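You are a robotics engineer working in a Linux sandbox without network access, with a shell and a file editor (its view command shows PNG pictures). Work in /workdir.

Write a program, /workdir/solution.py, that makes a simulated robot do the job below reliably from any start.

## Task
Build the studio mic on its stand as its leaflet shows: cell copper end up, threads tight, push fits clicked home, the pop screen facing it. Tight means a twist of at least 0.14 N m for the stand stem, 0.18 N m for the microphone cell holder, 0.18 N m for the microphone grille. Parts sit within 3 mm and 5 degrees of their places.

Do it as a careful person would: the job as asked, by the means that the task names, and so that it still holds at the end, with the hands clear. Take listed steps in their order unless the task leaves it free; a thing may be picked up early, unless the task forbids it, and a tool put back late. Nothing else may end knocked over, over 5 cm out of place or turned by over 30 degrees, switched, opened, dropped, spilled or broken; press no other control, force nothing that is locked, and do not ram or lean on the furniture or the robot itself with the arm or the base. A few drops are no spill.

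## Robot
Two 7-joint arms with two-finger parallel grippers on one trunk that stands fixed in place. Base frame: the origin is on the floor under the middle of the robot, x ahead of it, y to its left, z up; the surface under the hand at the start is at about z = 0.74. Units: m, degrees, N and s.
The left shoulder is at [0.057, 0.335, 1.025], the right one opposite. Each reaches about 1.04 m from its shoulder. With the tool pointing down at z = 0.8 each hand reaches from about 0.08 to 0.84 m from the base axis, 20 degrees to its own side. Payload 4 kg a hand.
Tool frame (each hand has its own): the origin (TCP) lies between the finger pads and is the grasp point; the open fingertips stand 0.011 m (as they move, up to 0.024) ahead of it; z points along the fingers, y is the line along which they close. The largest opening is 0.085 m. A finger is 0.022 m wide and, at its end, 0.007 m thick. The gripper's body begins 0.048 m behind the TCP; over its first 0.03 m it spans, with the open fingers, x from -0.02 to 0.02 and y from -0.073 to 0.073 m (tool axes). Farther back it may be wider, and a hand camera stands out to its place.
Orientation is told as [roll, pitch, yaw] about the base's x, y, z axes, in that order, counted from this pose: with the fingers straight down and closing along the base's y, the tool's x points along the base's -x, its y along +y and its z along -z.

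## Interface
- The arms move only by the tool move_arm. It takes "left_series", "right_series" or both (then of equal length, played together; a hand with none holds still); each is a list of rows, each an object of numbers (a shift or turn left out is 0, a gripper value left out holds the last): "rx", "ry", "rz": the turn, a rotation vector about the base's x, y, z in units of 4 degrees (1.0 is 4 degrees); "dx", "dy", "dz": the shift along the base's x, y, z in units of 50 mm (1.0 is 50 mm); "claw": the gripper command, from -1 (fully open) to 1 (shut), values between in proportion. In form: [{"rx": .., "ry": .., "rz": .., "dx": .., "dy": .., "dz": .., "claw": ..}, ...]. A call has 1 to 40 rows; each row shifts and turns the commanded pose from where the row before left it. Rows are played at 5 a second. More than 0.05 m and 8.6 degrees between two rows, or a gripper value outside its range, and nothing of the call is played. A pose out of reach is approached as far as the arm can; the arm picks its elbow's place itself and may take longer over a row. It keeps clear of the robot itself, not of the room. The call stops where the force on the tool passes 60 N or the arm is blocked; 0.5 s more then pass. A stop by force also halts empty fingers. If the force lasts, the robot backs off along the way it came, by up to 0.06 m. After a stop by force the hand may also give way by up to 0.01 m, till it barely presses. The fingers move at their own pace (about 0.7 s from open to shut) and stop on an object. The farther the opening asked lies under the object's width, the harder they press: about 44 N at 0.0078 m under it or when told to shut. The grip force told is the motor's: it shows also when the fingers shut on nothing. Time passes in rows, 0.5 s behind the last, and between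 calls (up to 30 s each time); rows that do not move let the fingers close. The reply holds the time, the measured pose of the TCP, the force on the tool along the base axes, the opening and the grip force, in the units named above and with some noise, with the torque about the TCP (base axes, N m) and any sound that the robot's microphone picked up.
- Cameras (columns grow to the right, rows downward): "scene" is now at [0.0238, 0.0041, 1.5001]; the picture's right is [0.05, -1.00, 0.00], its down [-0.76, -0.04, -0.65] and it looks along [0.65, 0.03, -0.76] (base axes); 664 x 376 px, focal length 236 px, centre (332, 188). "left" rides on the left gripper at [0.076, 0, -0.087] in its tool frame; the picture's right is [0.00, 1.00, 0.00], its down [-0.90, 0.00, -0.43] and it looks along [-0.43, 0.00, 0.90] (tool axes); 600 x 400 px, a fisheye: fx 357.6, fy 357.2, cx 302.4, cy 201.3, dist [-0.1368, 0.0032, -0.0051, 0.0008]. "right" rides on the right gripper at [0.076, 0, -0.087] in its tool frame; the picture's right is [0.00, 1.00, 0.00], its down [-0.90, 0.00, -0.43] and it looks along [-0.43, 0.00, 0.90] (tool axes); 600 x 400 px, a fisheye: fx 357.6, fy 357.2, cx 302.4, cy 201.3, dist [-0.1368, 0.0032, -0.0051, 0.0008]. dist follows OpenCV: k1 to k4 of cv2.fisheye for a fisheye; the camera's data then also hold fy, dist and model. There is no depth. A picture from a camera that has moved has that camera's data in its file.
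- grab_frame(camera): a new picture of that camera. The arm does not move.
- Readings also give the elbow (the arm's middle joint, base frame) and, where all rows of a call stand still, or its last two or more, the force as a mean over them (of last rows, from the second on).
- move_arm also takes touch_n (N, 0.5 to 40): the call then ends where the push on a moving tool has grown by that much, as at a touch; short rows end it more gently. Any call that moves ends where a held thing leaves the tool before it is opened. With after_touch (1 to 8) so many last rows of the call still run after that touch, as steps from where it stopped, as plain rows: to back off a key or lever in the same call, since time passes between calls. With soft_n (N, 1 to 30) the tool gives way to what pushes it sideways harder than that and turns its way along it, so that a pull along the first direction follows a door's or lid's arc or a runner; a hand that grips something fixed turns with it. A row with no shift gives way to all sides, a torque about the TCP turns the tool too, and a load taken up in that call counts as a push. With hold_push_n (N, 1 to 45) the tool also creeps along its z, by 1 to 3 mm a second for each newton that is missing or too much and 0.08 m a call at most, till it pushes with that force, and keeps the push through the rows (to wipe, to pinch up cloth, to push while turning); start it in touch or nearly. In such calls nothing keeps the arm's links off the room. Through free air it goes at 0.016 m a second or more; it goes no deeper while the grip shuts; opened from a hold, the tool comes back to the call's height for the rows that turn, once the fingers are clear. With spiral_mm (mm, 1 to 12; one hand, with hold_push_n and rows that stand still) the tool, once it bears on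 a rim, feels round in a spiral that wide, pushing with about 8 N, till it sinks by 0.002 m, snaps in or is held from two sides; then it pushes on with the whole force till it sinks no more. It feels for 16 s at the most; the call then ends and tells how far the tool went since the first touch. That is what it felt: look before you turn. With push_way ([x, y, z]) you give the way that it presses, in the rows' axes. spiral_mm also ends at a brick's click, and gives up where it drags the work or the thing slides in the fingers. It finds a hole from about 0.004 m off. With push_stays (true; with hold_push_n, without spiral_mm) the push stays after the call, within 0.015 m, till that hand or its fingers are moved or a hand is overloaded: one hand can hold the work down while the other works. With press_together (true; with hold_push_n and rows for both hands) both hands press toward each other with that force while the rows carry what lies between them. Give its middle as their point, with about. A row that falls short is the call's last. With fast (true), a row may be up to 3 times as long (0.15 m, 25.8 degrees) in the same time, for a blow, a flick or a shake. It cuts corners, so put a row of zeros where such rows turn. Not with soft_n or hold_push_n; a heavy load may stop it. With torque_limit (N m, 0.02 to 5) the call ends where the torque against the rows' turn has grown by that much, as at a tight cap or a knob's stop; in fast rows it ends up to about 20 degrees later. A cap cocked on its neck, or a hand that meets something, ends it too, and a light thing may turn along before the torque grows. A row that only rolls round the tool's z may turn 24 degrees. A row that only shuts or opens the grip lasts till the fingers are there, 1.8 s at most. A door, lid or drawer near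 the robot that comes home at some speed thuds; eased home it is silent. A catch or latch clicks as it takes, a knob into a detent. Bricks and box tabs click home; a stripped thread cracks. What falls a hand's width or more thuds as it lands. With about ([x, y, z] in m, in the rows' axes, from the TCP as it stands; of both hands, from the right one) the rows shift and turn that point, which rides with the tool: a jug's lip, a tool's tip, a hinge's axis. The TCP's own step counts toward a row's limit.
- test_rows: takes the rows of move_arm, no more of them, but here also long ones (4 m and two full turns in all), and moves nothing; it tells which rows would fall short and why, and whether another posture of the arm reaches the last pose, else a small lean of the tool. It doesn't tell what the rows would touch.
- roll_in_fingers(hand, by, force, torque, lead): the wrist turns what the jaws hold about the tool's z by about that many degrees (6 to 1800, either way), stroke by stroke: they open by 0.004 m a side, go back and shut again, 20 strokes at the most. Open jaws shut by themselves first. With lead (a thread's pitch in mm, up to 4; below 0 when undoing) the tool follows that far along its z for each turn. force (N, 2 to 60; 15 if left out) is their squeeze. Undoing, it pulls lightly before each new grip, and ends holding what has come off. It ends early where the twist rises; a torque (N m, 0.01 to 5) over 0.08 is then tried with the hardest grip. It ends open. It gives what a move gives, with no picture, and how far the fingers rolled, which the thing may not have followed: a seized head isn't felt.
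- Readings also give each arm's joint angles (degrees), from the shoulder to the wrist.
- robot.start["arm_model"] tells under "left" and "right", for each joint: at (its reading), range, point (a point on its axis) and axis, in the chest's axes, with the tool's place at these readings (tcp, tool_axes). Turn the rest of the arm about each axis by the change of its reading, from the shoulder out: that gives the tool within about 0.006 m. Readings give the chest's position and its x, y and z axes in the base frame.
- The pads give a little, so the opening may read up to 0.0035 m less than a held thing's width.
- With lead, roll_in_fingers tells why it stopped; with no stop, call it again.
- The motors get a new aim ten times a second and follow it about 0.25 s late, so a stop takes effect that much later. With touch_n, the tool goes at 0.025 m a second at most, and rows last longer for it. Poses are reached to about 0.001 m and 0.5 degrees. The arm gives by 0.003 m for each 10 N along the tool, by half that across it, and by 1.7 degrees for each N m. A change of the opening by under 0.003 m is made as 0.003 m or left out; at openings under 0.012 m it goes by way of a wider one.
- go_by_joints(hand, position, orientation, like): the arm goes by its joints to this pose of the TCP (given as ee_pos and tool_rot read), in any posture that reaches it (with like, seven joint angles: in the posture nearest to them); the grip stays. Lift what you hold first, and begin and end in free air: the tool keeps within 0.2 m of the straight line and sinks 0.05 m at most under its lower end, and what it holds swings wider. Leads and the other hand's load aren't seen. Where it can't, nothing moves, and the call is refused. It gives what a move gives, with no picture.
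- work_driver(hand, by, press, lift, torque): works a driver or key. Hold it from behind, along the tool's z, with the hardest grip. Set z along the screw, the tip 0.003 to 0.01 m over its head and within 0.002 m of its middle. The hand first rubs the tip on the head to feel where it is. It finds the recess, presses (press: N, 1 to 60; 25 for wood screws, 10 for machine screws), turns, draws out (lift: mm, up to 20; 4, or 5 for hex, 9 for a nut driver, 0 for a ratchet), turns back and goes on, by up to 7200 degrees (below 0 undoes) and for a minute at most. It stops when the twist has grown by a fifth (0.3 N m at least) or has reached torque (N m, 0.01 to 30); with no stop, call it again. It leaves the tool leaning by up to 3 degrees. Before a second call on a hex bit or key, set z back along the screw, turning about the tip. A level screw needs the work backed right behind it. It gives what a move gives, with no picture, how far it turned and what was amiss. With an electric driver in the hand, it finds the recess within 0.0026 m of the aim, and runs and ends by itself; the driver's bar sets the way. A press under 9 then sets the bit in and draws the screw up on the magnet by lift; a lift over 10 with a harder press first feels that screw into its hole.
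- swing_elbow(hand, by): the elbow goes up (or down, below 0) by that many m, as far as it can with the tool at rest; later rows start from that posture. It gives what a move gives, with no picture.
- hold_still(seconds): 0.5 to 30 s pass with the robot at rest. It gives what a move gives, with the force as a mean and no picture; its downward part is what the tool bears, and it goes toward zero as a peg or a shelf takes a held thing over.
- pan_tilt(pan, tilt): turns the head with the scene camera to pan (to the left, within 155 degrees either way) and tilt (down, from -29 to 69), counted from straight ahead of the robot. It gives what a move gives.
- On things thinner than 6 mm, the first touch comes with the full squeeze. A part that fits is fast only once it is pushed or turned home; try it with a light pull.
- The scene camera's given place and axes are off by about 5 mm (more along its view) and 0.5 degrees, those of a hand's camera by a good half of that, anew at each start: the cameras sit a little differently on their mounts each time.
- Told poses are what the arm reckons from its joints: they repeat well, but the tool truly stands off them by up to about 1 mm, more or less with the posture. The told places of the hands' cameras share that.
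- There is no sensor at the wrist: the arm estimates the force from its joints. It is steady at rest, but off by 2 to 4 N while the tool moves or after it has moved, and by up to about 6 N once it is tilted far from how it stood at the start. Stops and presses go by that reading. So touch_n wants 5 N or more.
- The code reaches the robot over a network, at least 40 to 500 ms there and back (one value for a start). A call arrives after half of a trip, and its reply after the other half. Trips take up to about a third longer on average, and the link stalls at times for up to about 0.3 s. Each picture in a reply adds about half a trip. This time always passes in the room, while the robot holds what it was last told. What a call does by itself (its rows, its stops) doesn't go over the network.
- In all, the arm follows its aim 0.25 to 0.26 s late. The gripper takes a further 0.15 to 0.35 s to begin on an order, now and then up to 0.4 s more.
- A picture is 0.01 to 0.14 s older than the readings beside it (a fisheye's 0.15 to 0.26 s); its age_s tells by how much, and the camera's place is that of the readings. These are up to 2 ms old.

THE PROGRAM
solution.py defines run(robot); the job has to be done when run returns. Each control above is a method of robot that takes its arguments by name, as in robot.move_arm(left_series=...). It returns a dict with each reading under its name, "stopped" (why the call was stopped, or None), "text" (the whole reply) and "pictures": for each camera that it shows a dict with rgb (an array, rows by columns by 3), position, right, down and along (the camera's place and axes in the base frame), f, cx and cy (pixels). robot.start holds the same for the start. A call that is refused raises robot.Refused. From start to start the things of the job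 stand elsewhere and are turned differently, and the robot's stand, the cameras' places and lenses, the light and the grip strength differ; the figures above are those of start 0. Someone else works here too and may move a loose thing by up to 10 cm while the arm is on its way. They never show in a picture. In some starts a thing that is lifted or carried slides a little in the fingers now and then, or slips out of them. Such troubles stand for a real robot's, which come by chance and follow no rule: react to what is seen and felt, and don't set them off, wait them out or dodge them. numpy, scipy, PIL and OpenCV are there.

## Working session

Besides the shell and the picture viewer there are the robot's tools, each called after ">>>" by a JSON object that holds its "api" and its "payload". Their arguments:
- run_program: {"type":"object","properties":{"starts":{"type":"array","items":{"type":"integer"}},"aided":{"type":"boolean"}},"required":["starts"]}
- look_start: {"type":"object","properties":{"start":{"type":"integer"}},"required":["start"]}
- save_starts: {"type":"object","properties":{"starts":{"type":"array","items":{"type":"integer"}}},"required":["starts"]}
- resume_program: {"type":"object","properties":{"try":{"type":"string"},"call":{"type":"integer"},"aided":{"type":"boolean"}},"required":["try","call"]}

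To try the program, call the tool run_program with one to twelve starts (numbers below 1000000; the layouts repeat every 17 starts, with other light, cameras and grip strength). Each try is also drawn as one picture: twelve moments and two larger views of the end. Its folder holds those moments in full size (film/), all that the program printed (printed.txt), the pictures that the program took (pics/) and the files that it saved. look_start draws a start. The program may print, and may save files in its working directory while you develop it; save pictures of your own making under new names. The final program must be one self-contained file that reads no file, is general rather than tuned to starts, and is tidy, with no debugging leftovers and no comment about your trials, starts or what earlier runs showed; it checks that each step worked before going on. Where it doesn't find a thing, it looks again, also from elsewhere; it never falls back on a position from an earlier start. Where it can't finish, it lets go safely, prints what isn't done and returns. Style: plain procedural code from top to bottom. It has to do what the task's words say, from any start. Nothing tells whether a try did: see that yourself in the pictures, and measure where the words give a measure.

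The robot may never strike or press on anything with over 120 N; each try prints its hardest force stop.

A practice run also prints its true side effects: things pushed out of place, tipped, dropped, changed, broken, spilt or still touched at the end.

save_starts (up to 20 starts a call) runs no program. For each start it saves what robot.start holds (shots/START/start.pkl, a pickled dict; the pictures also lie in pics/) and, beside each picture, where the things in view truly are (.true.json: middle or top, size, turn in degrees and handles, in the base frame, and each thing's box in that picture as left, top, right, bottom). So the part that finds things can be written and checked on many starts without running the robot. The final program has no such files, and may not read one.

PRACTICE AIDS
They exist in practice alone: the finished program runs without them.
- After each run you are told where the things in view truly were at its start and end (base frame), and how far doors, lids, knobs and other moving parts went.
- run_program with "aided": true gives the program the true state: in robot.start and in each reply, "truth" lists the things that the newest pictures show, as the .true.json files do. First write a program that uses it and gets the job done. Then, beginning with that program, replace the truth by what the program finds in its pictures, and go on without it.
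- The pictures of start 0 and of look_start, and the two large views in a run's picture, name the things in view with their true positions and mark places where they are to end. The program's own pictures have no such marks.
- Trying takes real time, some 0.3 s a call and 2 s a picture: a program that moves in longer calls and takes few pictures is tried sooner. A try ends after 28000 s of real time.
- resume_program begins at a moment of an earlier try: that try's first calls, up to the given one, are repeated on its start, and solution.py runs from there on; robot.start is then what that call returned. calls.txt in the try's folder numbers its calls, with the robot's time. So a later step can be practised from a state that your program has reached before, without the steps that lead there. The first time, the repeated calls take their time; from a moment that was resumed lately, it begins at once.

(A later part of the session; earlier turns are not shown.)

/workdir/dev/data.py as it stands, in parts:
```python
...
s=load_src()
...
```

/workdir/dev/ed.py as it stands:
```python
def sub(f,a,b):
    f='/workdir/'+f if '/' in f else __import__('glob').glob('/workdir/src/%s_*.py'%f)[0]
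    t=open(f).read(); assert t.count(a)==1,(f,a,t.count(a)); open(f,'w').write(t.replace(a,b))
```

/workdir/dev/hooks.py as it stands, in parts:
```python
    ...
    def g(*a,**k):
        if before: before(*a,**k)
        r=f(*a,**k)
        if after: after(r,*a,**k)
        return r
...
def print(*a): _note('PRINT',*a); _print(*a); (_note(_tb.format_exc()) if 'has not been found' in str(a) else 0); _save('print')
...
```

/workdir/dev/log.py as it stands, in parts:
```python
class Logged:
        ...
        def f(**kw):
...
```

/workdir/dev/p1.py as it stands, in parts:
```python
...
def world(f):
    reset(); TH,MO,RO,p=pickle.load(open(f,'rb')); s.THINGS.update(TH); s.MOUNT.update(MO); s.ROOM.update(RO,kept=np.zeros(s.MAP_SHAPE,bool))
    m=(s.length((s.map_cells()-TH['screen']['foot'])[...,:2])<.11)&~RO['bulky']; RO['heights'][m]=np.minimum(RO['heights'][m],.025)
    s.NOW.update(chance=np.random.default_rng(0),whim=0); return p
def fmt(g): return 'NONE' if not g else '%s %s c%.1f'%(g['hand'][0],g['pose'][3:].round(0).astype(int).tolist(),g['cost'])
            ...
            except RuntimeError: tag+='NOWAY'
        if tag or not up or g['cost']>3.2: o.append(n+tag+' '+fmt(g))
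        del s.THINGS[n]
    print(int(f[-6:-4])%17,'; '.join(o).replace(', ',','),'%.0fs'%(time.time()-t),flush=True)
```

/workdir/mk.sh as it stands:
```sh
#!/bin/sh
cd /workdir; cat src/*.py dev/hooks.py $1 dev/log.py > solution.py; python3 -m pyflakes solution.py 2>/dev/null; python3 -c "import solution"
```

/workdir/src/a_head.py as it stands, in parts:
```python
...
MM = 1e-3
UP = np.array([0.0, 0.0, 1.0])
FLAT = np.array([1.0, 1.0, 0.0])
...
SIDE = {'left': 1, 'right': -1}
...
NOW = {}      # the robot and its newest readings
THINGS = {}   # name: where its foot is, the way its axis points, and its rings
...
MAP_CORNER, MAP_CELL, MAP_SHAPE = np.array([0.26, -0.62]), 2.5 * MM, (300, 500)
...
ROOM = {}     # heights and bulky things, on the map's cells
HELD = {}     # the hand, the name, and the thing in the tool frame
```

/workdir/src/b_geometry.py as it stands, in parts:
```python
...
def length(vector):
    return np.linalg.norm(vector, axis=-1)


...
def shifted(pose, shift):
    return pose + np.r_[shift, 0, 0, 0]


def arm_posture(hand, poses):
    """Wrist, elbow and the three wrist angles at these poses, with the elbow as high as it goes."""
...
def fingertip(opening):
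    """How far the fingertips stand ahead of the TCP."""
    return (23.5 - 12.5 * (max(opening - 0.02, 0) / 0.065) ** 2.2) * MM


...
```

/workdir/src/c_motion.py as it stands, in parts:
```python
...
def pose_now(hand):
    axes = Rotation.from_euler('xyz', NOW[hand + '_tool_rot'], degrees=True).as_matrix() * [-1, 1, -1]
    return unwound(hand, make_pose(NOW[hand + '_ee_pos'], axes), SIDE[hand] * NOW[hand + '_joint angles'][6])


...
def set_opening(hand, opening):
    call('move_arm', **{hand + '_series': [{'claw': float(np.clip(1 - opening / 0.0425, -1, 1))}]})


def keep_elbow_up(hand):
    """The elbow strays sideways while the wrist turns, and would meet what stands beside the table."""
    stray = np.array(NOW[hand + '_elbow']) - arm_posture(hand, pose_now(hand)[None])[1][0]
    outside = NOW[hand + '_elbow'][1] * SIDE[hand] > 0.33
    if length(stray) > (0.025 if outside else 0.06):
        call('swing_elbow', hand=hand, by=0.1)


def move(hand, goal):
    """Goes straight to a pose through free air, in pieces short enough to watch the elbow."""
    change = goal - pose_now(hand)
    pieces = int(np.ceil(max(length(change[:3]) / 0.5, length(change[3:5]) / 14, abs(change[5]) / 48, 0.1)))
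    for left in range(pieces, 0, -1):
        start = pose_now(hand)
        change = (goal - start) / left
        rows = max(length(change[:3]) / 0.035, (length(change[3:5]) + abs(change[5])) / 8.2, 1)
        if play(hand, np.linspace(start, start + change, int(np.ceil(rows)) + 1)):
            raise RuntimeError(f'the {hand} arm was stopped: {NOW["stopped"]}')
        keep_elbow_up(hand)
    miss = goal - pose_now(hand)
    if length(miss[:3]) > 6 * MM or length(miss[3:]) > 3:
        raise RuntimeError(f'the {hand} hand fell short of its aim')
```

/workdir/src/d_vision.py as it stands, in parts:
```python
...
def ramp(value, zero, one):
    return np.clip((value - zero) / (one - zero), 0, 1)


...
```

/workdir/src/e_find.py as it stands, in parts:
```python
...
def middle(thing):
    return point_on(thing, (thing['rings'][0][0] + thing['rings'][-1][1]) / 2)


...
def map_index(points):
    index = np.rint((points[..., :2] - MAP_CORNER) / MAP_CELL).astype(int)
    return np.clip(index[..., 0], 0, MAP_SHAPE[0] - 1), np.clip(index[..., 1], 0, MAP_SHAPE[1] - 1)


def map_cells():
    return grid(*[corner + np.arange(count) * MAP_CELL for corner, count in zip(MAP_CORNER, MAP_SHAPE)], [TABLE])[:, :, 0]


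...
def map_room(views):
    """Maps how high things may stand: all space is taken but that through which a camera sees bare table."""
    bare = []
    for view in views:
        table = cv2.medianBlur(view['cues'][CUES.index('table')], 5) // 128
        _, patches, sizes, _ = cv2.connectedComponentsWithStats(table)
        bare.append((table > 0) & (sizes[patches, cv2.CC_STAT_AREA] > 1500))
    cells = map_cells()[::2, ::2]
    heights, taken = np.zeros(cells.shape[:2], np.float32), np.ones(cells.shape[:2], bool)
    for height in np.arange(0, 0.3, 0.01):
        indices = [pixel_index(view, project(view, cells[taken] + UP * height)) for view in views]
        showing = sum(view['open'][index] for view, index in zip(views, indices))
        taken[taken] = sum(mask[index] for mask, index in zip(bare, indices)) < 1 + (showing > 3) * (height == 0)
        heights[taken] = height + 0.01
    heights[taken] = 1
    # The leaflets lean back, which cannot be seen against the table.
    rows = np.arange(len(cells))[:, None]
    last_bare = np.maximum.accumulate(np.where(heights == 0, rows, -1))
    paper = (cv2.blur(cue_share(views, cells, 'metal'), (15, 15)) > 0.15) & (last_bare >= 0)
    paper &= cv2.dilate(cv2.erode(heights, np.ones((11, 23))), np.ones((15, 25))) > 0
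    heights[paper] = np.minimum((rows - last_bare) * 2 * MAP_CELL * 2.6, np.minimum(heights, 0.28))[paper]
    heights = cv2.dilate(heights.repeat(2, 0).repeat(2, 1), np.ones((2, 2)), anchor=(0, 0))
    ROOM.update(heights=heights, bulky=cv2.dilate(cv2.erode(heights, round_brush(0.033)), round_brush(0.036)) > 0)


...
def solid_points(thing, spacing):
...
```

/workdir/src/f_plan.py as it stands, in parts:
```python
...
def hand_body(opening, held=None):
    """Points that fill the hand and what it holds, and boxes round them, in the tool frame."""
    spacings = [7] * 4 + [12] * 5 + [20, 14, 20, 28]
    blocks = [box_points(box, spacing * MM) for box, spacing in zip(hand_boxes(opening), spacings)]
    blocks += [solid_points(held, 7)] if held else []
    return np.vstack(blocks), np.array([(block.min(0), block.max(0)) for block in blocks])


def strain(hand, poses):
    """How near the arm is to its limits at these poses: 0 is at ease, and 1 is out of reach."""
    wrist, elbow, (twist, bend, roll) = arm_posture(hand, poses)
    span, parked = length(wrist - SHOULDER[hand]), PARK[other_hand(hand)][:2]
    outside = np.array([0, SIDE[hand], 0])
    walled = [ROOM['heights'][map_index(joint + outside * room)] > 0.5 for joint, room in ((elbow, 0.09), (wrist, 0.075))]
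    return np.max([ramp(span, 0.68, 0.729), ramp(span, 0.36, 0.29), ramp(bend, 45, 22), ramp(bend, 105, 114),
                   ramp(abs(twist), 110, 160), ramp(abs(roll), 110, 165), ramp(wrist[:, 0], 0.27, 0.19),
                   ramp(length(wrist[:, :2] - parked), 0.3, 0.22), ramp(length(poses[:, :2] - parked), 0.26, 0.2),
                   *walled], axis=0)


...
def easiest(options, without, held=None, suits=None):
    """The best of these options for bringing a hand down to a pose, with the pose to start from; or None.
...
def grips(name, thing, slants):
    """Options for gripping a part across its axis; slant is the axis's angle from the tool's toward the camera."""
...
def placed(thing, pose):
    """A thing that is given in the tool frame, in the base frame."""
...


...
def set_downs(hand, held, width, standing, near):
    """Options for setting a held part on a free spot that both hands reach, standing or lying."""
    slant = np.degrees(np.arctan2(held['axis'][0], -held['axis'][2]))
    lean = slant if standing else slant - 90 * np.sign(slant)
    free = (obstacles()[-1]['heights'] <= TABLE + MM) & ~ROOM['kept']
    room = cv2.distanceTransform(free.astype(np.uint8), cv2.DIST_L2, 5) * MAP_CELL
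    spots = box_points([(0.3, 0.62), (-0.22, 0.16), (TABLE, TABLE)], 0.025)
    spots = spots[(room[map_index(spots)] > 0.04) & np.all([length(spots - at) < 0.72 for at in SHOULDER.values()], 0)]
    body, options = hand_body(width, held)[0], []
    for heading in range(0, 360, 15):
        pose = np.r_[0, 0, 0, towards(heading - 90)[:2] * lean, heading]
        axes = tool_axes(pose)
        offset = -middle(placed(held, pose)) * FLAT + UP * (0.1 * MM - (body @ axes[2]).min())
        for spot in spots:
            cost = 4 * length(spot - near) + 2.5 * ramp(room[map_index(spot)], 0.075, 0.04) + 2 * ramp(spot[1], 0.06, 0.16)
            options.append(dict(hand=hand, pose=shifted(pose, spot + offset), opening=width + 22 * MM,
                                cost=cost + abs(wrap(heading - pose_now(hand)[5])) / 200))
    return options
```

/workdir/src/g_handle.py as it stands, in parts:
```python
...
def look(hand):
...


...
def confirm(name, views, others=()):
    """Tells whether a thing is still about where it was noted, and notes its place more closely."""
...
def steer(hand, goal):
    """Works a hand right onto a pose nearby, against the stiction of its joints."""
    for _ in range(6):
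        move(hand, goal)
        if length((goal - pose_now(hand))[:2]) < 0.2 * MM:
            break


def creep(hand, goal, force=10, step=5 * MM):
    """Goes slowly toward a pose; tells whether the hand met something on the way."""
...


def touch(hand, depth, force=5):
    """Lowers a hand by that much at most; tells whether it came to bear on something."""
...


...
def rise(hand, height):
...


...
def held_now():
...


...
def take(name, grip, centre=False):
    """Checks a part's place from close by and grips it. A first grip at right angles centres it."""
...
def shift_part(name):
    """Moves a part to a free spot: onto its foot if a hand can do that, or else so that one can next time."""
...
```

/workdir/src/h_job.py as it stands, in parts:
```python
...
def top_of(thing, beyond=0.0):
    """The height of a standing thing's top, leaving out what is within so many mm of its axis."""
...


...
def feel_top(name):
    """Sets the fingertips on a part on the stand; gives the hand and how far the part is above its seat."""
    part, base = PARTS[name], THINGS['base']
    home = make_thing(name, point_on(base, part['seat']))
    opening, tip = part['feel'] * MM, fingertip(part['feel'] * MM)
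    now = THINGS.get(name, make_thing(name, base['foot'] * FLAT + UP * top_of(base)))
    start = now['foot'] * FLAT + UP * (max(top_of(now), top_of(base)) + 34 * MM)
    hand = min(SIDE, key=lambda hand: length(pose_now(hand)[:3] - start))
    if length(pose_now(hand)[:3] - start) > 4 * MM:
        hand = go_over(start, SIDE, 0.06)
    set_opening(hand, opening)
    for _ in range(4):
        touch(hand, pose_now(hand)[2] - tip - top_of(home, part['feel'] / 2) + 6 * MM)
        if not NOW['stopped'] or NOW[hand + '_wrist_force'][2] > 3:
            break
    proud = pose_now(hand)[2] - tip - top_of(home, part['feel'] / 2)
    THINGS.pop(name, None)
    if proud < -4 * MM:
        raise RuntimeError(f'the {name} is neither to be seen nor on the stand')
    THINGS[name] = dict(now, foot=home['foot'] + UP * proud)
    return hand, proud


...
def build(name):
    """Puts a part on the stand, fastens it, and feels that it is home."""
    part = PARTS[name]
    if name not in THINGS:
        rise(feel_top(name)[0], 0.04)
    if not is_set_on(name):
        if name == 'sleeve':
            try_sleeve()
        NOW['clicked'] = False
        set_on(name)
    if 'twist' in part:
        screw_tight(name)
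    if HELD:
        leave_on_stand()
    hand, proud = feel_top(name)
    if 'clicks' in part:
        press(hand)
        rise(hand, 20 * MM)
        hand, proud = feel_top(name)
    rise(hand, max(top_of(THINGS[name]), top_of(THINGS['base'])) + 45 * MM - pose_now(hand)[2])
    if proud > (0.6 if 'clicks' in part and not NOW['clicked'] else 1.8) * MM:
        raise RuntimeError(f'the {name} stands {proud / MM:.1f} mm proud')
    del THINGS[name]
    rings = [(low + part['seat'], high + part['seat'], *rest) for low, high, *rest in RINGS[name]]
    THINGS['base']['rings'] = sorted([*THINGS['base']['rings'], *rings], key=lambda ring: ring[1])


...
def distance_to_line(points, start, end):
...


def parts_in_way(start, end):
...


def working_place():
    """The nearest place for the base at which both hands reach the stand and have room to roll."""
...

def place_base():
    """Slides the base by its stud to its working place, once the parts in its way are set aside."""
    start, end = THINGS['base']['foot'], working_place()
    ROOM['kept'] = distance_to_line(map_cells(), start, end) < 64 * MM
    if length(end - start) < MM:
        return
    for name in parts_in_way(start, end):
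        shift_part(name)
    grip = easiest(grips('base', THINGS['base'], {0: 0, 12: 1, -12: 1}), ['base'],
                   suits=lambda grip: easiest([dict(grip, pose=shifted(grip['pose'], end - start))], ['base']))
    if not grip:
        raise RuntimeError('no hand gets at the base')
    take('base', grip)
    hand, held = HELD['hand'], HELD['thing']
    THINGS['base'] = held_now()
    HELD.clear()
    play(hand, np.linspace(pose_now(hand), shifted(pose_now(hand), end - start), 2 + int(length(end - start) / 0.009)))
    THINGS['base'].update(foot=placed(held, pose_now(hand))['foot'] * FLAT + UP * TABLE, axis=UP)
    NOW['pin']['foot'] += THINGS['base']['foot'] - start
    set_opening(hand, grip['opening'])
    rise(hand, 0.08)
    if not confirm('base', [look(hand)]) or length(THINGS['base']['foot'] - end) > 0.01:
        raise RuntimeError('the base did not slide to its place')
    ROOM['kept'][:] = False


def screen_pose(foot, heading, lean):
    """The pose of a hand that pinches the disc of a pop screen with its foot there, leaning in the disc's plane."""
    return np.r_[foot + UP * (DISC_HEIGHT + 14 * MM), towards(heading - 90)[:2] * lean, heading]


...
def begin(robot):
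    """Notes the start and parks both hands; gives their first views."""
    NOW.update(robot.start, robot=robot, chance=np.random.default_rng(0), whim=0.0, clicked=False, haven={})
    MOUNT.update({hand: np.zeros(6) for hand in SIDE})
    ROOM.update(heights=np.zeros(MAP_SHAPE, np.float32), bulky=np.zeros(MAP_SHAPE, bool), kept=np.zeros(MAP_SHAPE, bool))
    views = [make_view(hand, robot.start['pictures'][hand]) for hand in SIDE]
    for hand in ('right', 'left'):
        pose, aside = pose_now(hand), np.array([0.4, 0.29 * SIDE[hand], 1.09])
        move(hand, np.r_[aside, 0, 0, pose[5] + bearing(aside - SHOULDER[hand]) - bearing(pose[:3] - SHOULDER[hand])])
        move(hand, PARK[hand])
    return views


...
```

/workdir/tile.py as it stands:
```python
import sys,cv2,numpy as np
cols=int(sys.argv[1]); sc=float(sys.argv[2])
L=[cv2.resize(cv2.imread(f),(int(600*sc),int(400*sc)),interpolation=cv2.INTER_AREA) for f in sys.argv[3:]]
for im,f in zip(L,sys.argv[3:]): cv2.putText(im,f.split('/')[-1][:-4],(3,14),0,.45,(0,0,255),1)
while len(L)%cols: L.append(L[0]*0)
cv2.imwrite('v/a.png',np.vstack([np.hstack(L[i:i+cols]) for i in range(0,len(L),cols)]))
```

```bash
cd /workdir && head -32 runs/035_start26/notes.txt | cut -c1-150; echo; head -44 runs/035_start42/notes.txt| cut -c1-150; grep -B6 -m1 "upper arm" runs/035_start26/log.txt | cut -c1-200;  grep -B8 -m1 "# top stem" runs/035_start26/log.txt | cut -c1-260
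```

```text
56 78 survey missing []
56 78 STEP base
56 78 take holder left [-40.0, -3.0, 127.0] c3.9
62 102  confirm holder True 0.75 [1.7,-0.3,0.7] tilt90.0
82 133  hold holder True 0.72 [-10.8,0.3,29.1] [0.7,0.6,-1.4] tilt0.0
86 141 put (True,) 0.7390
86 141 take base right [0.0, 0.0, 30.0] c2.1
95 157  confirm base True 0.93 [-0.5,-1.4,-1.3] tilt0.0 yaw-1
109 176  confirm base True 0.87 [-0.9,-0.4,-0.4] tilt0.0 yaw3
109 176 PRINT base: the base did not slide to its place
153 234 survey missing []
153 234 take base left [0.0, 0.0, -40.0] c2.1
160 245  confirm base True 0.94 [-0.3,-0.5,-1.4] tilt0.0 yaw3
173 262  confirm base True 0.88 [-0.3,-0.7,-0.5] tilt0.0 yaw5
173 262 STEP stem
173 262 take stem left [-35.0, -1.0, -88.0] c4.6
179 272 PRINT stem: the left arm was stopped: stopped in row 4 (left hand): the arm was blocked (upper arm on something outside); the commanded pose i
226 335 survey missing []
226 335 take stem left [-35.0, 8.0, -85.0] c4.9
236 351  confirm stem True 0.83 [0.6,0.5,0.5] tilt90.0
256 375  hold stem False 0.82 [7.9,-0.1,34.1] [0.6,2.8,0.3] tilt0.0
259 378  hold stem True 0.84 [7.8,0.2,34.1] [1.2,3.7,0.6] tilt2.0
263 387 put (True,) 0.7436
263 387 take stem right [0.0, 0.0, 100.0] c2.6
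274 402  confirm stem False 0.00 [-40.3,-53.3,0.0] tilt0.0
274 402 PRINT stem: the stem is not where it was
317 460 survey missing []
317 460 take stem left [11.0, 10.0, -50.0] c1.9
324 473  confirm stem True 0.84 [0.2,-0.2,0.1] tilt0.0
337 489  hold stem True 0.70 [3.4,0.1,29.7] [-0.5,0.3,0.1] tilt0.0
341 497 put (True,) 0.7404
341 497 take stem right [0.0, -0.0, -20.0] c2.7

52 81 survey missing []
52 81 STEP base
52 81 take base right [-4.0, 11.0, 20.0] c2.4
60 113  confirm base True 0.93 [0.3,-0.7,-1.3] tilt0.0 yaw107
74 132  confirm base True 0.91 [1.2,-0.8,-0.6] tilt0.0 yaw103
74 132 STEP stem
74 132 take stem left [-34.0, -8.0, 104.0] c3.9
81 147  confirm stem True 0.83 [1.9,-0.8,0.4] tilt90.0
97 171  hold stem True 0.71 [-14.7,0.7,26.4] [0.7,-1.0,-2.5] tilt1.0
101 181 put (True,) 0.7376
101 181 take stem left [0.0, -0.0, -30.0] c1.9
109 192  confirm stem True 0.89 [0.5,-0.4,0.0] tilt0.0
133 226  hold stem True 0.89 [0.6,-0.3,27.5] [0.1,0.1,-0.4] tilt0.0
133 226  confirm base True 0.83 [1.0,-0.2,-0.9] tilt0.0 yaw103
133 226 lineup stem relerr [1.1,-0.4] crown-whole [0.0,0.0]
138 232 in stem [-0.3,0.2,23.0]
148 383 top stem 1.3 
149 384 STEP spacer
149 384 take spacer left [0.0, -0.0, -30.0] c2.2
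153 389  confirm spacer True 0.90 [0.5,-0.7,0.1] tilt0.0
176 421  hold spacer True 0.88 [0.2,-0.2,25.8] [0.9,-0.7,0.7] tilt1.0
176 421  confirm base True 0.86 [1.0,-0.3,-1.2] tilt0.0 yaw103
176 421 lineup spacer relerr [0.1,0.3] crown-whole [0.0,-0.0]
181 430 in spacer [-0.3,-0.3,40.4]
188 442 top spacer 1.8 
189 443 STEP damper
189 443 take damper right [0.0, -0.0, 30.0] c1.9
196 458  confirm damper True 0.94 [0.4,-1.3,-0.0] tilt0.0
213 487 PRINT damper: it slipped out of the fingers
256 550 survey missing []
256 550 take damper right [0.0, -0.0, 50.0] c1.9
265 569  confirm damper True 0.95 [0.4,-1.0,0.0] tilt180.0
284 600  hold damper True 0.86 [-0.4,0.7,25.4] [0.4,-1.2,0.1] tilt179.0
284 600  confirm base True 0.73 [0.8,-1.2,-1.3] tilt0.0 yaw103
284 600 lineup damper relerr [0.4,-0.0] crown-whole [-0.0,0.0]
289 607 in damper [0.2,0.0,48.3]
296 619 top damper 2.3 
297 620 PRINT damper: the damper stands 2.3 mm proud
343 684 survey missing []
354 708 top damper 2.5 
355 709 PRINT damper: the damper stands 2.5 mm proud
400 772 survey missing []
411 794 top damper 2.6 
412 796 PRINT damper: the damper stands 2.6 mm proud
# take stem left [-35.0, -1.0, -88.0] c4.6
174 264.4 move_arm left=1 p[0.5872,0.0223,0.8604] r[-0.2,0.1,139.9] q[26,50,-10,63,8,67,5] ey0.19 F[0.1,-0.7,0.6] Mz0.0 w0.044 | 
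175 265.9 move_arm left=4 p[0.5544,0.0653,0.8559] r[5.8,9.6,124.2] q[10,43,-21,84,6,50,28] ey0.28 F[1.9,-0.4,1.4] Mz0.19 w0.044 | 
176 267.1 swing_elbow hand=left by=0.1 p[0.5546,0.0655,0.8558] r[5.8,9.5,124.3] q[16,42,-12,84,-2,50,34] ey0.26 F[0.0,-0.2,0.0] Mz0.21 w0.044 | left hand out of reach, approached as far as the arm can
177 268.5 move_arm left=4 p[0.5214,0.1087,0.8524] r[6.8,22.4,109.1] q[-6,40,-28,99,-7,38,63] ey0.36 F[1.0,1.0,0.3] Mz0.07 w0.044 | 
178 269.8 swing_elbow hand=left by=0.1 p[0.5216,0.1089,0.8521] r[6.9,22.2,109.2] q[0,38,-19,99,-17,39,71] ey0.34 F[0.8,2.1,0.0] Mz0.05 w0.044 | left hand out of reach, approached as far as the arm can
179 272.2 move_arm left=4 p[0.4912,0.1446,0.8482] r[1.1,33.1,93.5] q[-20,41,-32,108,-23,34,101] ey0.43 F[1.7,1.1,0.1] Mz0.12 w0.044 | the left upper arm leant on something, up to 32 N / stops so far: 
381 676.6 roll_in_fingers hand=right by=1800 force=20 torque=0.25 lead=1.25 p[0.5941,0.0181,0.7858] r[0.1,-0.9,78.8] q[42,59,23,61,-23,63,-121] ey-0.09 F[-0.5,0.5,0.9] Mz-0.36 w0.0396 | stops so far: 1 / fingers rolled: 2.0 / strokes: 2 / stopped: the twist at
382 677.4 move_arm right=1 p[0.5941,0.018,0.7858] r[0.1,-0.9,78.8] q[42,59,23,61,-23,63,-121] ey-0.09 F[-0.6,0.5,1.0] Mz-0.36 w0.0396 | stops so far: 1
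383 678.6 move_arm right=3 p[0.5942,0.0188,0.8405] r[0.0,-0.9,78.8] q[43,56,24,58,-22,70,-122] ey-0.10 F[-1.1,-0.8,1.1] Mz-0.3 w0.0396 | stops so far: 1
384 680.2 move_arm right=1 p[0.5936,0.018,0.8397] r[0.1,-0.8,78.8] q[43,56,24,58,-22,69,-122] ey-0.10 F[-0.7,-0.7,0.7] Mz-0.26 w0.0 | stops so far: 1
385 682.5 move_arm right=9 touch_n=5 p[0.5938,0.0179,0.8304] r[0.1,-0.8,78.8] q[43,56,24,59,-22,68,-122] ey-0.10 F[-1.5,-0.3,1.7] Mz-0.15 w0.0 | stops so far: 1 / stopped in row 8 (right hand): the force on the tool changed by as much as was asked
386 683.8 move_arm right=5 touch_n=5 p[0.5937,0.0179,0.8304] r[0.1,-0.8,78.8] q[43,56,24,59,-22,68,-122] ey-0.10 F[-1.5,-0.3,1.8] Mz-0.16 w0.0 | stops so far: 1 / stopped in row 4 (right hand): the force on the tool changed by as much as was asked
387 685.1 move_arm right=5 touch_n=5 p[0.5938,0.0179,0.8304] r[0.1,-0.8,78.8] q[43,56,24,59,-22,68,-122] ey-0.10 F[-1.4,-0.2,1.6] Mz-0.17 w0.0 | stops so far: 1 / stopped in row 3 (right hand): the force on the tool changed by as much as was asked
388 686.4 move_arm right=5 touch_n=5 p[0.5938,0.0179,0.8304] r[0.1,-0.8,78.8] q[43,56,24,59,-22,68,-122] ey-0.10 F[-1.2,-0.1,1.2] Mz-0.17 w0.0 | stops so far: 1 / stopped in row 4 (right hand): the force on the tool changed by as much as was asked
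# top stem 2.3 
```

```bash
cd /workdir && cat > lg.sh <<'E'
#!/bin/sh
# lg.sh run from to
awk -v a=$2 -v b=$3 '$1 ~ /^[0-9]+$/ {n=$1} n>=a && n<=b' /workdir/runs/$1/log.txt | grep -v "hold_still" | sed 's/stops so far: [0-9]* *\/* *//; s/the force on the tool changed by as much as was asked/TOUCH/; s/move_arm //; s/hand out of reach, approached as far as the arm can/OOR/; s/ | *$//' | cut -c1-${4:-190}
E
chmod +x lg.sh; ./lg.sh 035_start26 102 107; ./lg.sh 035_start26 259 274; ./lg.sh 035_start42 200 213; python3 tile.py 3 0.7 runs/035_start26/c0256.png runs/035_start26/c0259.png runs/035_start26/c0274.png
```

```text
102 166.8 right=1 p[0.6317,-0.0273,0.7824] r[-0.5,0.0,-149.9] q[33,60,12,57,-13,64,9] ey-0.14 F[0.7,0.9,3.3] Mz-0.19 w0.0252
103 167.7 right=1 p[0.6317,-0.0275,0.7823] r[0.0,-0.1,-149.9] q[33,61,13,56,-12,64,9] ey-0.14 F[-0.1,1.7,3.4] Mz-0.17 w0.0248
104 169.3 right=1 p[0.6313,-0.0271,0.7827] r[-0.2,0.0,-150.2] q[33,60,13,57,-12,64,9] ey-0.14 F[-1.9,1.7,5.2] Mz-0.17 w0.0077
105 171.3 right=7 p[0.6022,0.0067,0.7829] r[0.9,0.2,-151.0] q[38,59,15,60,-14,62,5] ey-0.11 F[9.0,-11.4,2.3] Mz-0.24 w0.0077
106 173.5 right=1 p[0.6,0.0093,0.7823] r[0.5,0.0,-150.9] q[38,59,15,60,-14,62,5] ey-0.11 F[-0.7,0.3,0.6] Mz-0.2 w0.0252
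107 174.9 right=4 p[0.5933,0.0183,0.8604] r[0.2,-0.2,-150.4] q[39,54,15,55,-12,72,3] ey-0.12 F[-0.3,-0.3,-0.5] Mz-0.08 w0.0252
259  grab_frame camera=left
#  hold stem True 0.84 [7.8,0.2,34.1] [1.2,3.7,0.6] tilt2.0
260 381.4 left=14 touch_n=10 p[0.2939,0.0421,0.7888] r[0.4,-56.4,74.6] q[78,64,10,81,20,86,25] ey-0.04 F[1.7,-0.3,1.3] Mz0.07 w0.0257
261 384.2 left=11 touch_n=5 p[0.2938,0.0424,0.7689] r[0.4,-56.4,74.6] q[78,66,9,80,20,84,24] ey-0.04 F[1.1,-1.3,2.0] Mz0.02 w0.0257
262 385.4 left=1 p[0.2938,0.0424,0.7689] r[0.4,-56.4,74.6] q[78,66,9,80,20,84,24] ey-0.04 F[1.2,-1.3,2.9] Mz0.03 w0.0479
263 386.6 left=3 p[0.2939,0.0419,0.8594] r[0.4,-56.2,74.6] q[78,56,9,82,22,92,27] ey-0.01 F[1.7,-2.4,2.7] Mz-0.03 w0.0479
# put (True,) 0.7436
# take stem right [0.0, 0.0, 100.0] c2.6
264 387.9 right=1 p[0.3302,-0.4399,1.0805] r[-0.1,-0.3,-159.9] q[3,-3,24,103,2,80,41] ey-0.34 F[-0.6,0.2,0.8] Mz-0.13 w0.044
265 389.3 left=3 p[0.3013,0.0955,0.9033] r[-12.8,-43.7,93.2] q[76,40,14,98,20,80,19] ey0.07 F[1.8,-2.9,2.0] Mz0.04 w0.0479
266 390.5 left=3 p[0.3082,0.1494,0.9474] r[-16.5,-30.0,105.5] q[72,23,17,109,20,73,14] ey0.17 F[0.6,-1.6,3.3] Mz-0.08 w0.0479
267 391.7 left=3 p[0.3151,0.2028,0.9918] r[-14.8,-16.9,116.5] q[65,8,21,114,18,71,14] ey0.28 F[0.1,-0.9,2.6] Mz0.01 w0.0479
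268 392.9 left=3 p[0.3229,0.2562,1.0356] r[-8.8,-6.7,127.3] q[57,-3,28,113,13,73,20] ey0.35 F[1.6,0.4,1.7] Mz0.06 w0.0479
269 394.5 left=3 p[0.3308,0.3104,1.0806] r[-0.1,-0.2,140.1] q[52,-8,41,106,6,81,28] ey0.38 F[0.5,0.3,0.6] Mz0.03 w0.0479
270 395.4 swing_elbow hand=left by=0.1 p[0.3305,0.31,1.0805] r[-0.1,-0.3,140.0] q[52,-8,41,106,6,81,28] ey0.38 F[0.0,-0.1,0.7] Mz0.02 w0.0479 | left OOR: row 1 / 
271 398.4 right=8 p[0.3152,-0.1881,0.9632] r[-0.4,0.1,-120.2] q[26,4,-3,119,0,57,31] ey-0.32 F[0.3,-0.9,1.0] Mz-0.31 w0.044
272 400.6 right=8 p[0.2996,0.0663,0.8468] r[0.2,0.0,-79.7] q[48,35,-16,99,12,47,30] ey-0.15 F[-1.7,-0.6,0.5] Mz-0.09 w0.044
274  grab_frame camera=right
#  confirm stem False 0.00 [-40.3,-53.3,0.0] tilt0.0
# PRINT stem: the stem is not where it was
200 468.3 right=16 touch_n=10 p[0.5429,-0.0464,0.767] r[-0.1,0.1,-59.6] q[24,52,-11,81,11,48,82] ey-0.20 F[-0.5,-0.9,-0.9] Mz-0.15 w0.056
201 469.3 right=1 p[0.5435,-0.0472,0.7645] r[-0.4,-0.3,-60.1] q[25,52,-10,80,11,49,81] ey-0.20 F[-0.6,-0.8,-0.4] Mz-0.15 w0.056
202 471.3 right=1 p[0.5432,-0.0472,0.7646] r[-0.4,-0.3,-60.1] q[25,52,-10,80,11,49,81] ey-0.20 F[-1.0,-0.9,-0.3] Mz-0.17 w0.0352
203 472.9 right=1 p[0.5432,-0.0472,0.7645] r[-0.4,-0.3,-60.1] q[25,52,-10,80,11,49,81] ey-0.20 F[-1.0,-0.9,-0.3] Mz-0.17 w0.056
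204 474.9 right=6 p[0.5432,-0.0474,0.7644] r[0.4,-0.1,-105.3] q[32,51,2,82,-2,47,46] ey-0.16 F[-0.5,0.8,-0.9] Mz0.11 w0.056
205 476.9 right=6 p[0.5438,-0.0476,0.7648] r[-0.1,-0.2,-149.9] q[37,52,12,81,-13,49,10] ey-0.14 F[-1.1,0.0,0.0] Mz-0.11 w0.056
206 477.8 right=1 p[0.5422,-0.0474,0.7645] r[0.1,0.2,-149.7] q[37,52,13,82,-13,48,10] ey-0.13 F[-0.5,0.3,-1.0] Mz-0.15 w0.056
207 478.8 right=1 p[0.5444,-0.0472,0.7649] r[-0.1,-0.2,-150.2] q[37,52,13,81,-13,49,10] ey-0.13 F[-0.2,0.5,-1.7] Mz-0.14 w0.056
208 479.7 right=1 p[0.543,-0.0471,0.7648] r[0.1,0.2,-149.7] q[37,52,13,82,-13,48,10] ey-0.13 F[-0.3,0.4,-1.3] Mz-0.15 w0.056
209 480.7 right=1 p[0.5435,-0.0476,0.7645] r[0.1,0.1,-149.9] q[37,52,13,82,-13,48,10] ey-0.13 F[-0.6,0.4,-0.8] Mz-0.1 w0.056
210 481.7 right=1 p[0.5435,-0.0473,0.7647] r[-0.2,-0.4,-150.4] q[37,52,13,81,-13,49,9] ey-0.14 F[-0.3,0.6,-1.1] Mz-0.08 w0.056
211 483.2 right=1 p[0.5434,-0.0475,0.7654] r[-0.2,-0.3,-150.4] q[37,52,13,81,-13,49,9] ey-0.14 F[-0.4,0.6,-0.6] Mz-0.08 w0.0352
212 485.3 right=3 p[0.5435,-0.0469,0.8445] r[-0.2,-0.1,-150.4] q[38,45,15,78,-13,58,9] ey-0.15 F[-0.7,-0.4,0.8] Mz-0.14 w0.0352
213 486.9 right=6 p[0.4669,-0.1372,0.8595] r[-0.3,0.0,-155.6] q[36,32,16,102,-12,48,10] ey-0.20 F[-2.0,-0.3,-1.8] Mz-0.11 w0.0 | stopped in row 4 (right hand): the held thing left the tool
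# PRINT damper: it slipped out of the fingers
```

View /workdir/v/a.png

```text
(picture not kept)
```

```bash
cd /workdir && PYTHONPATH=dev python3 - <<'E'
from ed import sub
sub('f',"""    outside = np.array([0, SIDE[hand], 0])
    walled = [ROOM['heights'][map_index(joint + outside * room)] > 0.5 for joint, room in ((elbow, 0.09), (wrist, 0.075))]
""","")
sub('f',"*walled], axis=0)","ramp(ROOM['wall'] - elbow[:, 1], 0.13, 0.08), ramp(ROOM['wall'] - wrist[:, 1], 0.11, 0.065)], axis=0)")
sub('e',"""    ROOM.update(heights=heights, bulky=""","""    walled = (np.median(heights[40:180], axis=0) > 0.5) & (map_cells()[0, :, 1] > 0.35)
    ROOM['wall'] = map_cells()[0, walled, 1].min(initial=0.7)
    ROOM.update(heights=heights, bulky=""")
sub('h',"kept=np.zeros(MAP_SHAPE, bool))","kept=np.zeros(MAP_SHAPE, bool), wall=0.7)")
sub('c',"""    pieces = int(np.ceil(max(length(change[:3]) / 0.5, length(change[3:5]) / 14, abs(change[5]) / 48, 0.1)))
    for left in range(pieces, 0, -1):
""","""    pieces = max(length(change[:3]) / 0.5, length(change[3:5]) / 14, abs(change[5]) / 48, 0.1)
    if arm_posture(hand, np.linspace(goal - change, goal, 8))[1][:, 1].max() > ROOM['wall'] - 0.115:
        pieces *= 2.5
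    for left in range(int(np.ceil(pieces)), 0, -1):
""")
sub('c',"""    outside = NOW[hand + '_elbow'][1] * SIDE[hand] > 0.33
    if length(stray) > (0.025 if outside else 0.06):""","""    if length(stray) > 0.06 or stray[1] > 0.008 and NOW[hand + '_elbow'][1] > ROOM['wall'] - 0.15:""")
sub('f',"""    body, options = hand_body(width, held)[0], []
""","""    body, part, options = hand_body(width, held)[0], solid_points(held, 7), []
""")
sub('f',"""        offset = -middle(placed(held, pose)) * FLAT + UP * (0.1 * MM - (body @ axes[2]).min())
""","""        lowest = max((body @ axes[2]).min(), (part @ axes[2]).min() - 1.5 * MM)
        offset = -middle(placed(held, pose)) * FLAT + UP * (0.1 * MM - lowest)
""")
sub('g',"""    for _ in range(6):
        move(hand, goal)
        if length((goal - pose_now(hand))[:2]) < 0.2 * MM:
            break
""","""    move(hand, goal)
    for _ in range(5):
        miss = (goal - pose_now(hand))[:3]
        if length(miss[:2]) < 0.25 * MM:
            break
        move(hand, shifted(pose_now(hand), 0.8 * miss))
""")
t=open('src/h_job.py').read(); i=t.index('def place_base'); j=t.index('def screen_pose')
open('src/h_job.py','w').write(t[:i]+'''def slide_base(shift):
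    """Drags the base along the table by its stud."""
    grip = easiest(grips('base', THINGS['base'], {0: 0, 12: 1, -12: 1}), ['base'],
                   suits=lambda grip: easiest([dict(grip, pose=shifted(grip['pose'], shift))], ['base']))
    if not grip:
        raise RuntimeError('no hand gets at the base')
    take('base', grip)
    hand, start = grip['hand'], pose_now(grip['hand'])
    THINGS['base'] = held_now()
    HELD.clear()
    creep(hand, shifted(start, shift), 35)
    set_opening(hand, grip['opening'] + 20 * MM)
    for thing in (THINGS['base'], NOW['pin']):
        thing['foot'] = thing['foot'] + (pose_now(hand) - start)[:3] * FLAT
    rise(hand, 0.08)
    if not confirm('base', [look(hand)]):
        raise RuntimeError('the base did not follow the hand')


def place_base():
    """Brings the base to its working place, once the parts in its way are set aside."""
    for _ in range(3):
        start, end = THINGS['base']['foot'], working_place()
        ROOM['kept'] = distance_to_line(map_cells(), start, end) < 64 * MM
        if length(end - start) < MM:
            return
        for name in parts_in_way(start, end):
            shift_part(name)
        slide_base(end - start)


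'''+t[j:])
sub('h',"""    for _ in range(4):
        touch(hand, pose_now(hand)[2] - tip - top_of(home, part['feel'] / 2) + 6 * MM)
        if not NOW['stopped'] or NOW[hand + '_wrist_force'][2] > 3:
            break
""","""    for _ in range(2):
        touch(hand, pose_now(hand)[2] - tip - top_of(home, part['feel'] / 2) + 7 * MM)
""")
sub('h',"opening, tip = part['feel'] * MM, fingertip(part['feel'] * MM)","opening, tip = part['feel'] * MM, fingertip(part['feel'] * MM) + 1.8 * MM")
sub('h',"""    if proud > (0.6 if 'clicks' in part and not NOW['clicked'] else 1.8) * MM:
        raise RuntimeError(f'the {name} stands {proud / MM:.1f} mm proud')""","""    if proud > 2.2 * MM or 'clicks' in part and not NOW['clicked']:
        raise RuntimeError(f'the {name} is not home')""")
sub('dev/p1.py',"    s.NOW.update(chance","    s.ROOM['wall']=s.map_cells()[0,(np.median(RO['heights'][40:180],axis=0)>.5)&(s.map_cells()[0,:,1]>.35),1].min(initial=.7)\n    s.NOW.update(chance")
sub('dev/p1.py',"print(int(f[-6:-4])%17,","print(int(f[-6:-4])%17,'%.3f'%s.ROOM['wall'],")
sub('dev/p1.py',"if tag or not up or g['cost']>3.2","if tag or g['cost']>4.5")
E
./mk.sh; timeout 500 python3 dev/p1.py; for r in runs/03[34]_*; do grep "left=" $r/log.txt | grep -o "ey[0-9.]*" | sort | tail -1; done | xargs
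```

```text
0 0.588 damper* l [-5,-14,-20] c2.3; holder l [-22,-33,179] c8.6 4s
1 0.487  5s
2 0.487  2s
3 0.493 holder l [15,-33,7] c5.1 2s
4 0.487 stem l [15,-32,26] c6.0; ring l [0,0,10] c4.9 4s
5 0.487 holder l [24,-32,-176] c5.1; sleeve* r [0,0,-52] c2.0 3s
6 0.537  2s
7 0.543 stem* r [0,0,29] c2.1 3s
8 0.493 liner* r [8,-13,30] c2.3 3s
11 0.493 cell* l [34,-29,50] c6.3; sleeve l [-31,-25,162] c5.2; liner* l [-7,-13,-30] c2.3 4s
14 0.493 stem r [-15,-33,173] c4.8; cell* r [-10,-28,-20] c2.5 7s
15 0.493 sleeve l [-32,-17,101] c4.6 2s
ey0.49 ey0.37 ey0.35 ey0.38 ey0.37 ey0.40 ey0.37 ey0.35 ey0.42 ey0.35 ey0.35 ey0.35
```

>>> {"api": "run_program", "payload": {"starts": [26,42], "aided": true}}

```text
start 26: the program ran to its end; ended at 3442 s after 2301 calls; force stops 0; side effects: mc band is still touched; picture: runs/036_start26/film.png
truly, at the start (base frame, m): microphone stand base middle [0.633, -0.026, 0.755], turned -1.0 degrees; brass spacer middle [0.46, 0.22, 0.744], turned 22.0 degrees; orange rubber damper middle [0.498, -0.276, 0.744], turned -159.0 degrees; copper-topped cell middle [0.491, 0.274, 0.765], turned 49.0 degrees; red trim ring middle [0.399, 0.209, 0.744], turned 169.0 degrees; yellow foam liner middle [0.46, -0.105, 0.754], turned -75.0 degrees; stand stem middle [0.487, 0.151, 0.753], turned 92.0 degrees; microphone cell holder middle [0.513, 0.028, 0.761], turned 121.0 degrees; blue microphone sleeve middle [0.411, 0.004, 0.761], turned -97.0 degrees; microphone preamplifier middle [0.592, 0.194, 0.759], turned -7.0 degrees; microphone capsule middle [0.661, -0.262, 0.751], turned -111.0 degrees; microphone grille middle [0.681, -0.132, 0.763], turned -80.0 degrees; pop screen middle [0.707, 0.227, 0.855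], turned -94.0 degrees
truly, at the end (base frame, m): microphone stand base middle [0.599, 0.015, 0.755], turned 2.0 degrees; red trim ring middle [0.328, 0.311, 1.059], turned 143.0 degrees; yellow foam liner middle [0.46, -0.105, 0.754], turned -75.0 degrees; stand stem middle [0.599, 0.015, 0.782], turned -2.0 degrees; microphone cell holder middle [0.599, 0.015, 0.826], turned 157.0 degrees; blue microphone sleeve middle [0.599, 0.015, 0.847], turned -83.0 degrees; microphone preamplifier middle [0.599, 0.015, 0.893], turned -1.0 degrees; microphone capsule middle [0.599, 0.015, 0.916], turned -95.0 degrees; microphone grille middle [0.681, -0.132, 0.763], turned -80.0 degrees; pop screen middle [0.707, 0.227, 0.855], turned -94.0 degrees; brass thumb nut middle [0.595, -0.463, 0.895], turned -90.0 degrees; valve guard middle [0.595, -0.56, 0.881], turned -90.0 degrees; valve middle [0.595, -0.51, 0.828], turned -90.0 degrees; valve middle [0.595, -0.56, 0.828], turned -90.0 degrees; brass thumb nut middle [0.595, -0.657, 0.895], turned -90.0 degrees; valve middle [0.595, -0.61, 0.828], turned -90.0 degrees
holder: the left hand fell short of its aim
cell: the cell is neither to be seen nor on the stand
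sleeve: the fingers did not get hold of the sleeve
the preamp sinks 4.7 mm into the sleeve
ring: the ring does not go on
ring: the right hand fell short of its aim
ring: the right hand fell short of its aim
ring: the ring does not go on
ring: the right hand fell short of its aim
ring: the right hand fell short of its aim
ring: the ring does not go on
ring: the left hand fell short of its aim
not done: ring, liner, grille, screen

start 42: the program crashed; ended at 3927 s after 2483 calls; force stops 0; side effects: mc band is still touched; picture: runs/036_start42/film.png
truly, at the start (base frame, m): microphone stand base middle [0.432, -0.208, 0.755], turned 107.0 degrees; brass spacer middle [0.66, 0.005, 0.744], turned 14.0 degrees; orange rubber damper middle [0.543, -0.046, 0.744], turned 75.0 degrees; copper-topped cell middle [0.536, 0.133, 0.765], turned -96.0 degrees; red trim ring middle [0.471, 0.054, 0.744], turned -137.0 degrees; yellow foam liner middle [0.717, -0.004, 0.754], turned 36.0 degrees; stand stem middle [0.751, -0.091, 0.753], turned 104.0 degrees; microphone cell holder middle [0.427, 0.19, 0.761], turned 40.0 degrees; blue microphone sleeve middle [0.62, 0.143, 0.761], turned -46.0 degrees; microphone preamplifier middle [0.575, 0.231, 0.759], turned 30.0 degrees; microphone capsule middle [0.62, -0.109, 0.751], turned 40.0 degrees; microphone grille middle [0.698, -0.245, 0.763], turned -143.0 degrees; pop screen middle [0.726, 0.223, 0.855], turned -80.0 degrees
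truly, at the end (base frame, m): microphone stand base middle [0.417, -0.193, 0.755], turned 103.0 degrees; red trim ring middle [0.419, -0.195, 0.915], turned -29.0 degrees; yellow foam liner middle [0.717, -0.004, 0.754], turned 36.0 degrees; stand stem middle [0.417, -0.193, 0.782], turned -135.0 degrees; microphone cell holder middle [0.417, -0.193, 0.826], turned 152.0 degrees; blue microphone sleeve middle [0.417, -0.193, 0.847], turned 88.0 degrees; microphone preamplifier middle [0.417, -0.193, 0.894], turned 122.0 degrees; microphone capsule middle [0.417, -0.194, 0.916], turned 40.0 degrees; microphone grille middle [0.698, -0.245, 0.763], turned -143.0 degrees; pop screen middle [0.726, 0.223, 0.855], turned -80.0 degrees; brass thumb nut middle [0.645, -0.463, 0.895], turned -90.0 degrees; orange tray middle [0.727, -0.35, 0.754], turned -90.0 degrees; valve middle [0.645, -0.51, 0.828], turned -90.0 degrees; valve guard middle [0.645, -0.56, 0.881], turned -90.0 degrees; valve middle [0.645, -0.56, 0.828], turned -90.0 degrees
holder: the holder does not go on
sleeve: the preamp does not go on
the preamp sinks 5.9 mm into the sleeve
the preamp sinks 4.6 mm into the sleeve
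ring: it slipped out of the fingers
ring: the ring does not go on
ring: the ring does not go on
ring: it slipped out of the fingers
ring: the ring does not go on
ring: it slipped out of the fingers
ring: it slipped out of the fingers
ring: the ring does not go on
not done: ring, liner, grille, screen
Traceback (most recent call last):
  File "solution.py", line 1501, in run
    def run(robot): _run(Logged(robot))
                    ~~~~^^^^^^^^^^^^^^^
  File "solution.py", line 1439, in run
    travel(hand, PARK[hand])
    ~~~~~~^^^^^^^^^^^^^^^^^^
  File "solution.py", line 763, in travel
    raise RuntimeError(f'the {hand} hand has no free way')
RuntimeError: the right hand has no free way
```

```bash
cd /workdir; for r in 036_start26 036_start42; do egrep "PRINT|lineup| in | top |False" runs/$r/notes.txt | sed 's/ crown-whole/ cw/' | cut -c1-90 | head -42 | paste - - | column -t -s$'\t'; echo; done
```

```text
bash: column: command not found
bash: column: command not found
```

```bash
cd /workdir && cat > nt.sh <<'E'
#!/bin/sh
egrep "${3:-PRINT|lineup| in | top |False}" /workdir/runs/$1/notes.txt | sed 's/ crown-whole/ cw/; s/^\([0-9]*\) [0-9]* */\1 /; s/lineup/L/; s/relerr //' | cut -c1-90 | head -${2:-60} | tr '\n' ';'; echo
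E
chmod +x nt.sh; ./nt.sh 036_start26 40; ./nt.sh 036_start42 44
```

```text
131 put (False,) 0.7531;193 L stem [0.5,-0.4] cw [0.0,0.0];224 in stem [-1.3,1.0,22.9];232 top stem 1.2 ;255 L spacer [0.6,0.8] cw [0.0,-0.0];260 in spacer [0.7,-0.0,40.6];265 top spacer 1.5 ;295 L damper [-0.3,-0.0] cw [0.0,-0.0];300 in damper [-0.0,0.3,48.9];305 top damper 1.7 ;336 L holder [0.6,0.2] cw [0.0,-0.0];354 PRINT holder: the left hand fell short of its aim;428 L holder [-0.5,-0.2] cw [-0.0,-0.0];433 in holder [0.3,0.0,61.5];441 top holder 0.6 ;446 PRINT cell: the cell is neither to be seen nor on the stand;517 L cell [0.7,-0.2] cw [-0.3,0.0];522 in cell [-0.1,-0.1,81.4];527 top cell 1.1 ;546 PRINT sleeve: the fingers did not get hold of the sleeve;621 hold sleeve False 0.58 [-34.2,0.4,36.5] [0.6,0.9,0.2] tilt1.0;660 L preamp [-0.3,-0.0] cw [-0.0,-0.0];665 in preamp [0.1,-0.0,62.3];673 PRINT the preamp sinks 4.7 mm into the sleeve;703 L sleeve [0.2,0.2] cw [0.1,-0.0];708 in sleeve [-0.0,-0.1,75.8];713 top sleeve 0.1 ;721 top sleeve -1.0 click;753 L preamp [0.7,-0.3] cw [-0.3,0.0];759 in preamp [-0.3,-0.1,136.1];764 top preamp 0.2 ;774 top preamp -0.9 click;831 L capsule [1.4,-0.7] cw [-0.2,0.0];837 in capsule [-0.0,-0.2,166.0];843 top capsule -0.1 ;853 top capsule -1.2 click;897 L ring [0.8,0.4] cw [0.0,0.0];1084 PRINT ring: the ring does not go on;1169 L ring [0.8,1.1] cw [0.1,0.0];1297 PRINT ring: the right hand fell short of its aim;
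121 L stem [-0.0,-0.2] cw [-0.0,0.0];126 in stem [-0.3,0.1,23.0];134 top stem 0.4 ;160 L spacer [0.1,0.4] cw [0.0,0.0];165 in spacer [0.6,0.3,40.4];170 top spacer 0.9 ;202 L damper [1.1,-0.8] cw [0.0,-0.0];207 in damper [-0.4,0.0,48.2];212 top damper 1.4 ;276 hold holder False 0.83 [1.7,0.3,27.7] [1.3,-1.9,1.7] tilt1.0;308 L holder [0.3,-0.6] cw [-0.0,0.0];495 PRINT holder: the holder does not go on;570 L holder [0.2,-0.0] cw [0.0,0.0];575 in holder [0.5,0.3,61.2];583 top holder 0.8 ;611 L cell [0.9,-0.2] cw [-0.1,0.3];616 in cell [-0.0,0.2,81.1];621 top cell 1.5 ;641 put (False,) 0.7604;697 L preamp [0.7,-0.8] cw [-0.0,0.0];884 PRINT sleeve: the preamp does not go on;935 hold preamp False 0.76 [-1.8,1.4,45.1] [1.8,-0.6,-0.1] tilt1.0;969 L preamp [0.7,-0.6] cw [0.0,0.0];974 in preamp [-0.1,-0.0,60.1];982 PRINT the preamp sinks 5.9 mm into the sleeve;1023 put (False,) 0.7611;1090 L preamp [0.4,-0.7] cw [-0.0,-0.0];1095 in preamp [0.2,0.3,61.6];1103 PRINT the preamp sinks 4.6 mm into the sleeve;1133 L sleeve [0.5,0.0] cw [-0.1,0.1];1138 in sleeve [0.0,-0.2,75.5];1143 top sleeve 1.0 ;1149 top sleeve -0.1 click;1181 L preamp [0.9,-0.3] cw [-0.1,0.0];1186 in preamp [-0.6,-0.2,135.7];1191 top preamp 1.0 ;1201 top preamp -0.2 click;1225 L capsule [0.7,-0.5] cw [-0.1,-0.0];1230 in capsule [0.1,0.0,166.2];1235 top capsule 0.7 ;1242 top capsule -0.4 click;1264 PRINT ring: it slipped out of the fingers;1347 L ring [0.3,-0.5] cw [-0.1,0.1];1534 PRINT ring: the ring does not go on;
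```

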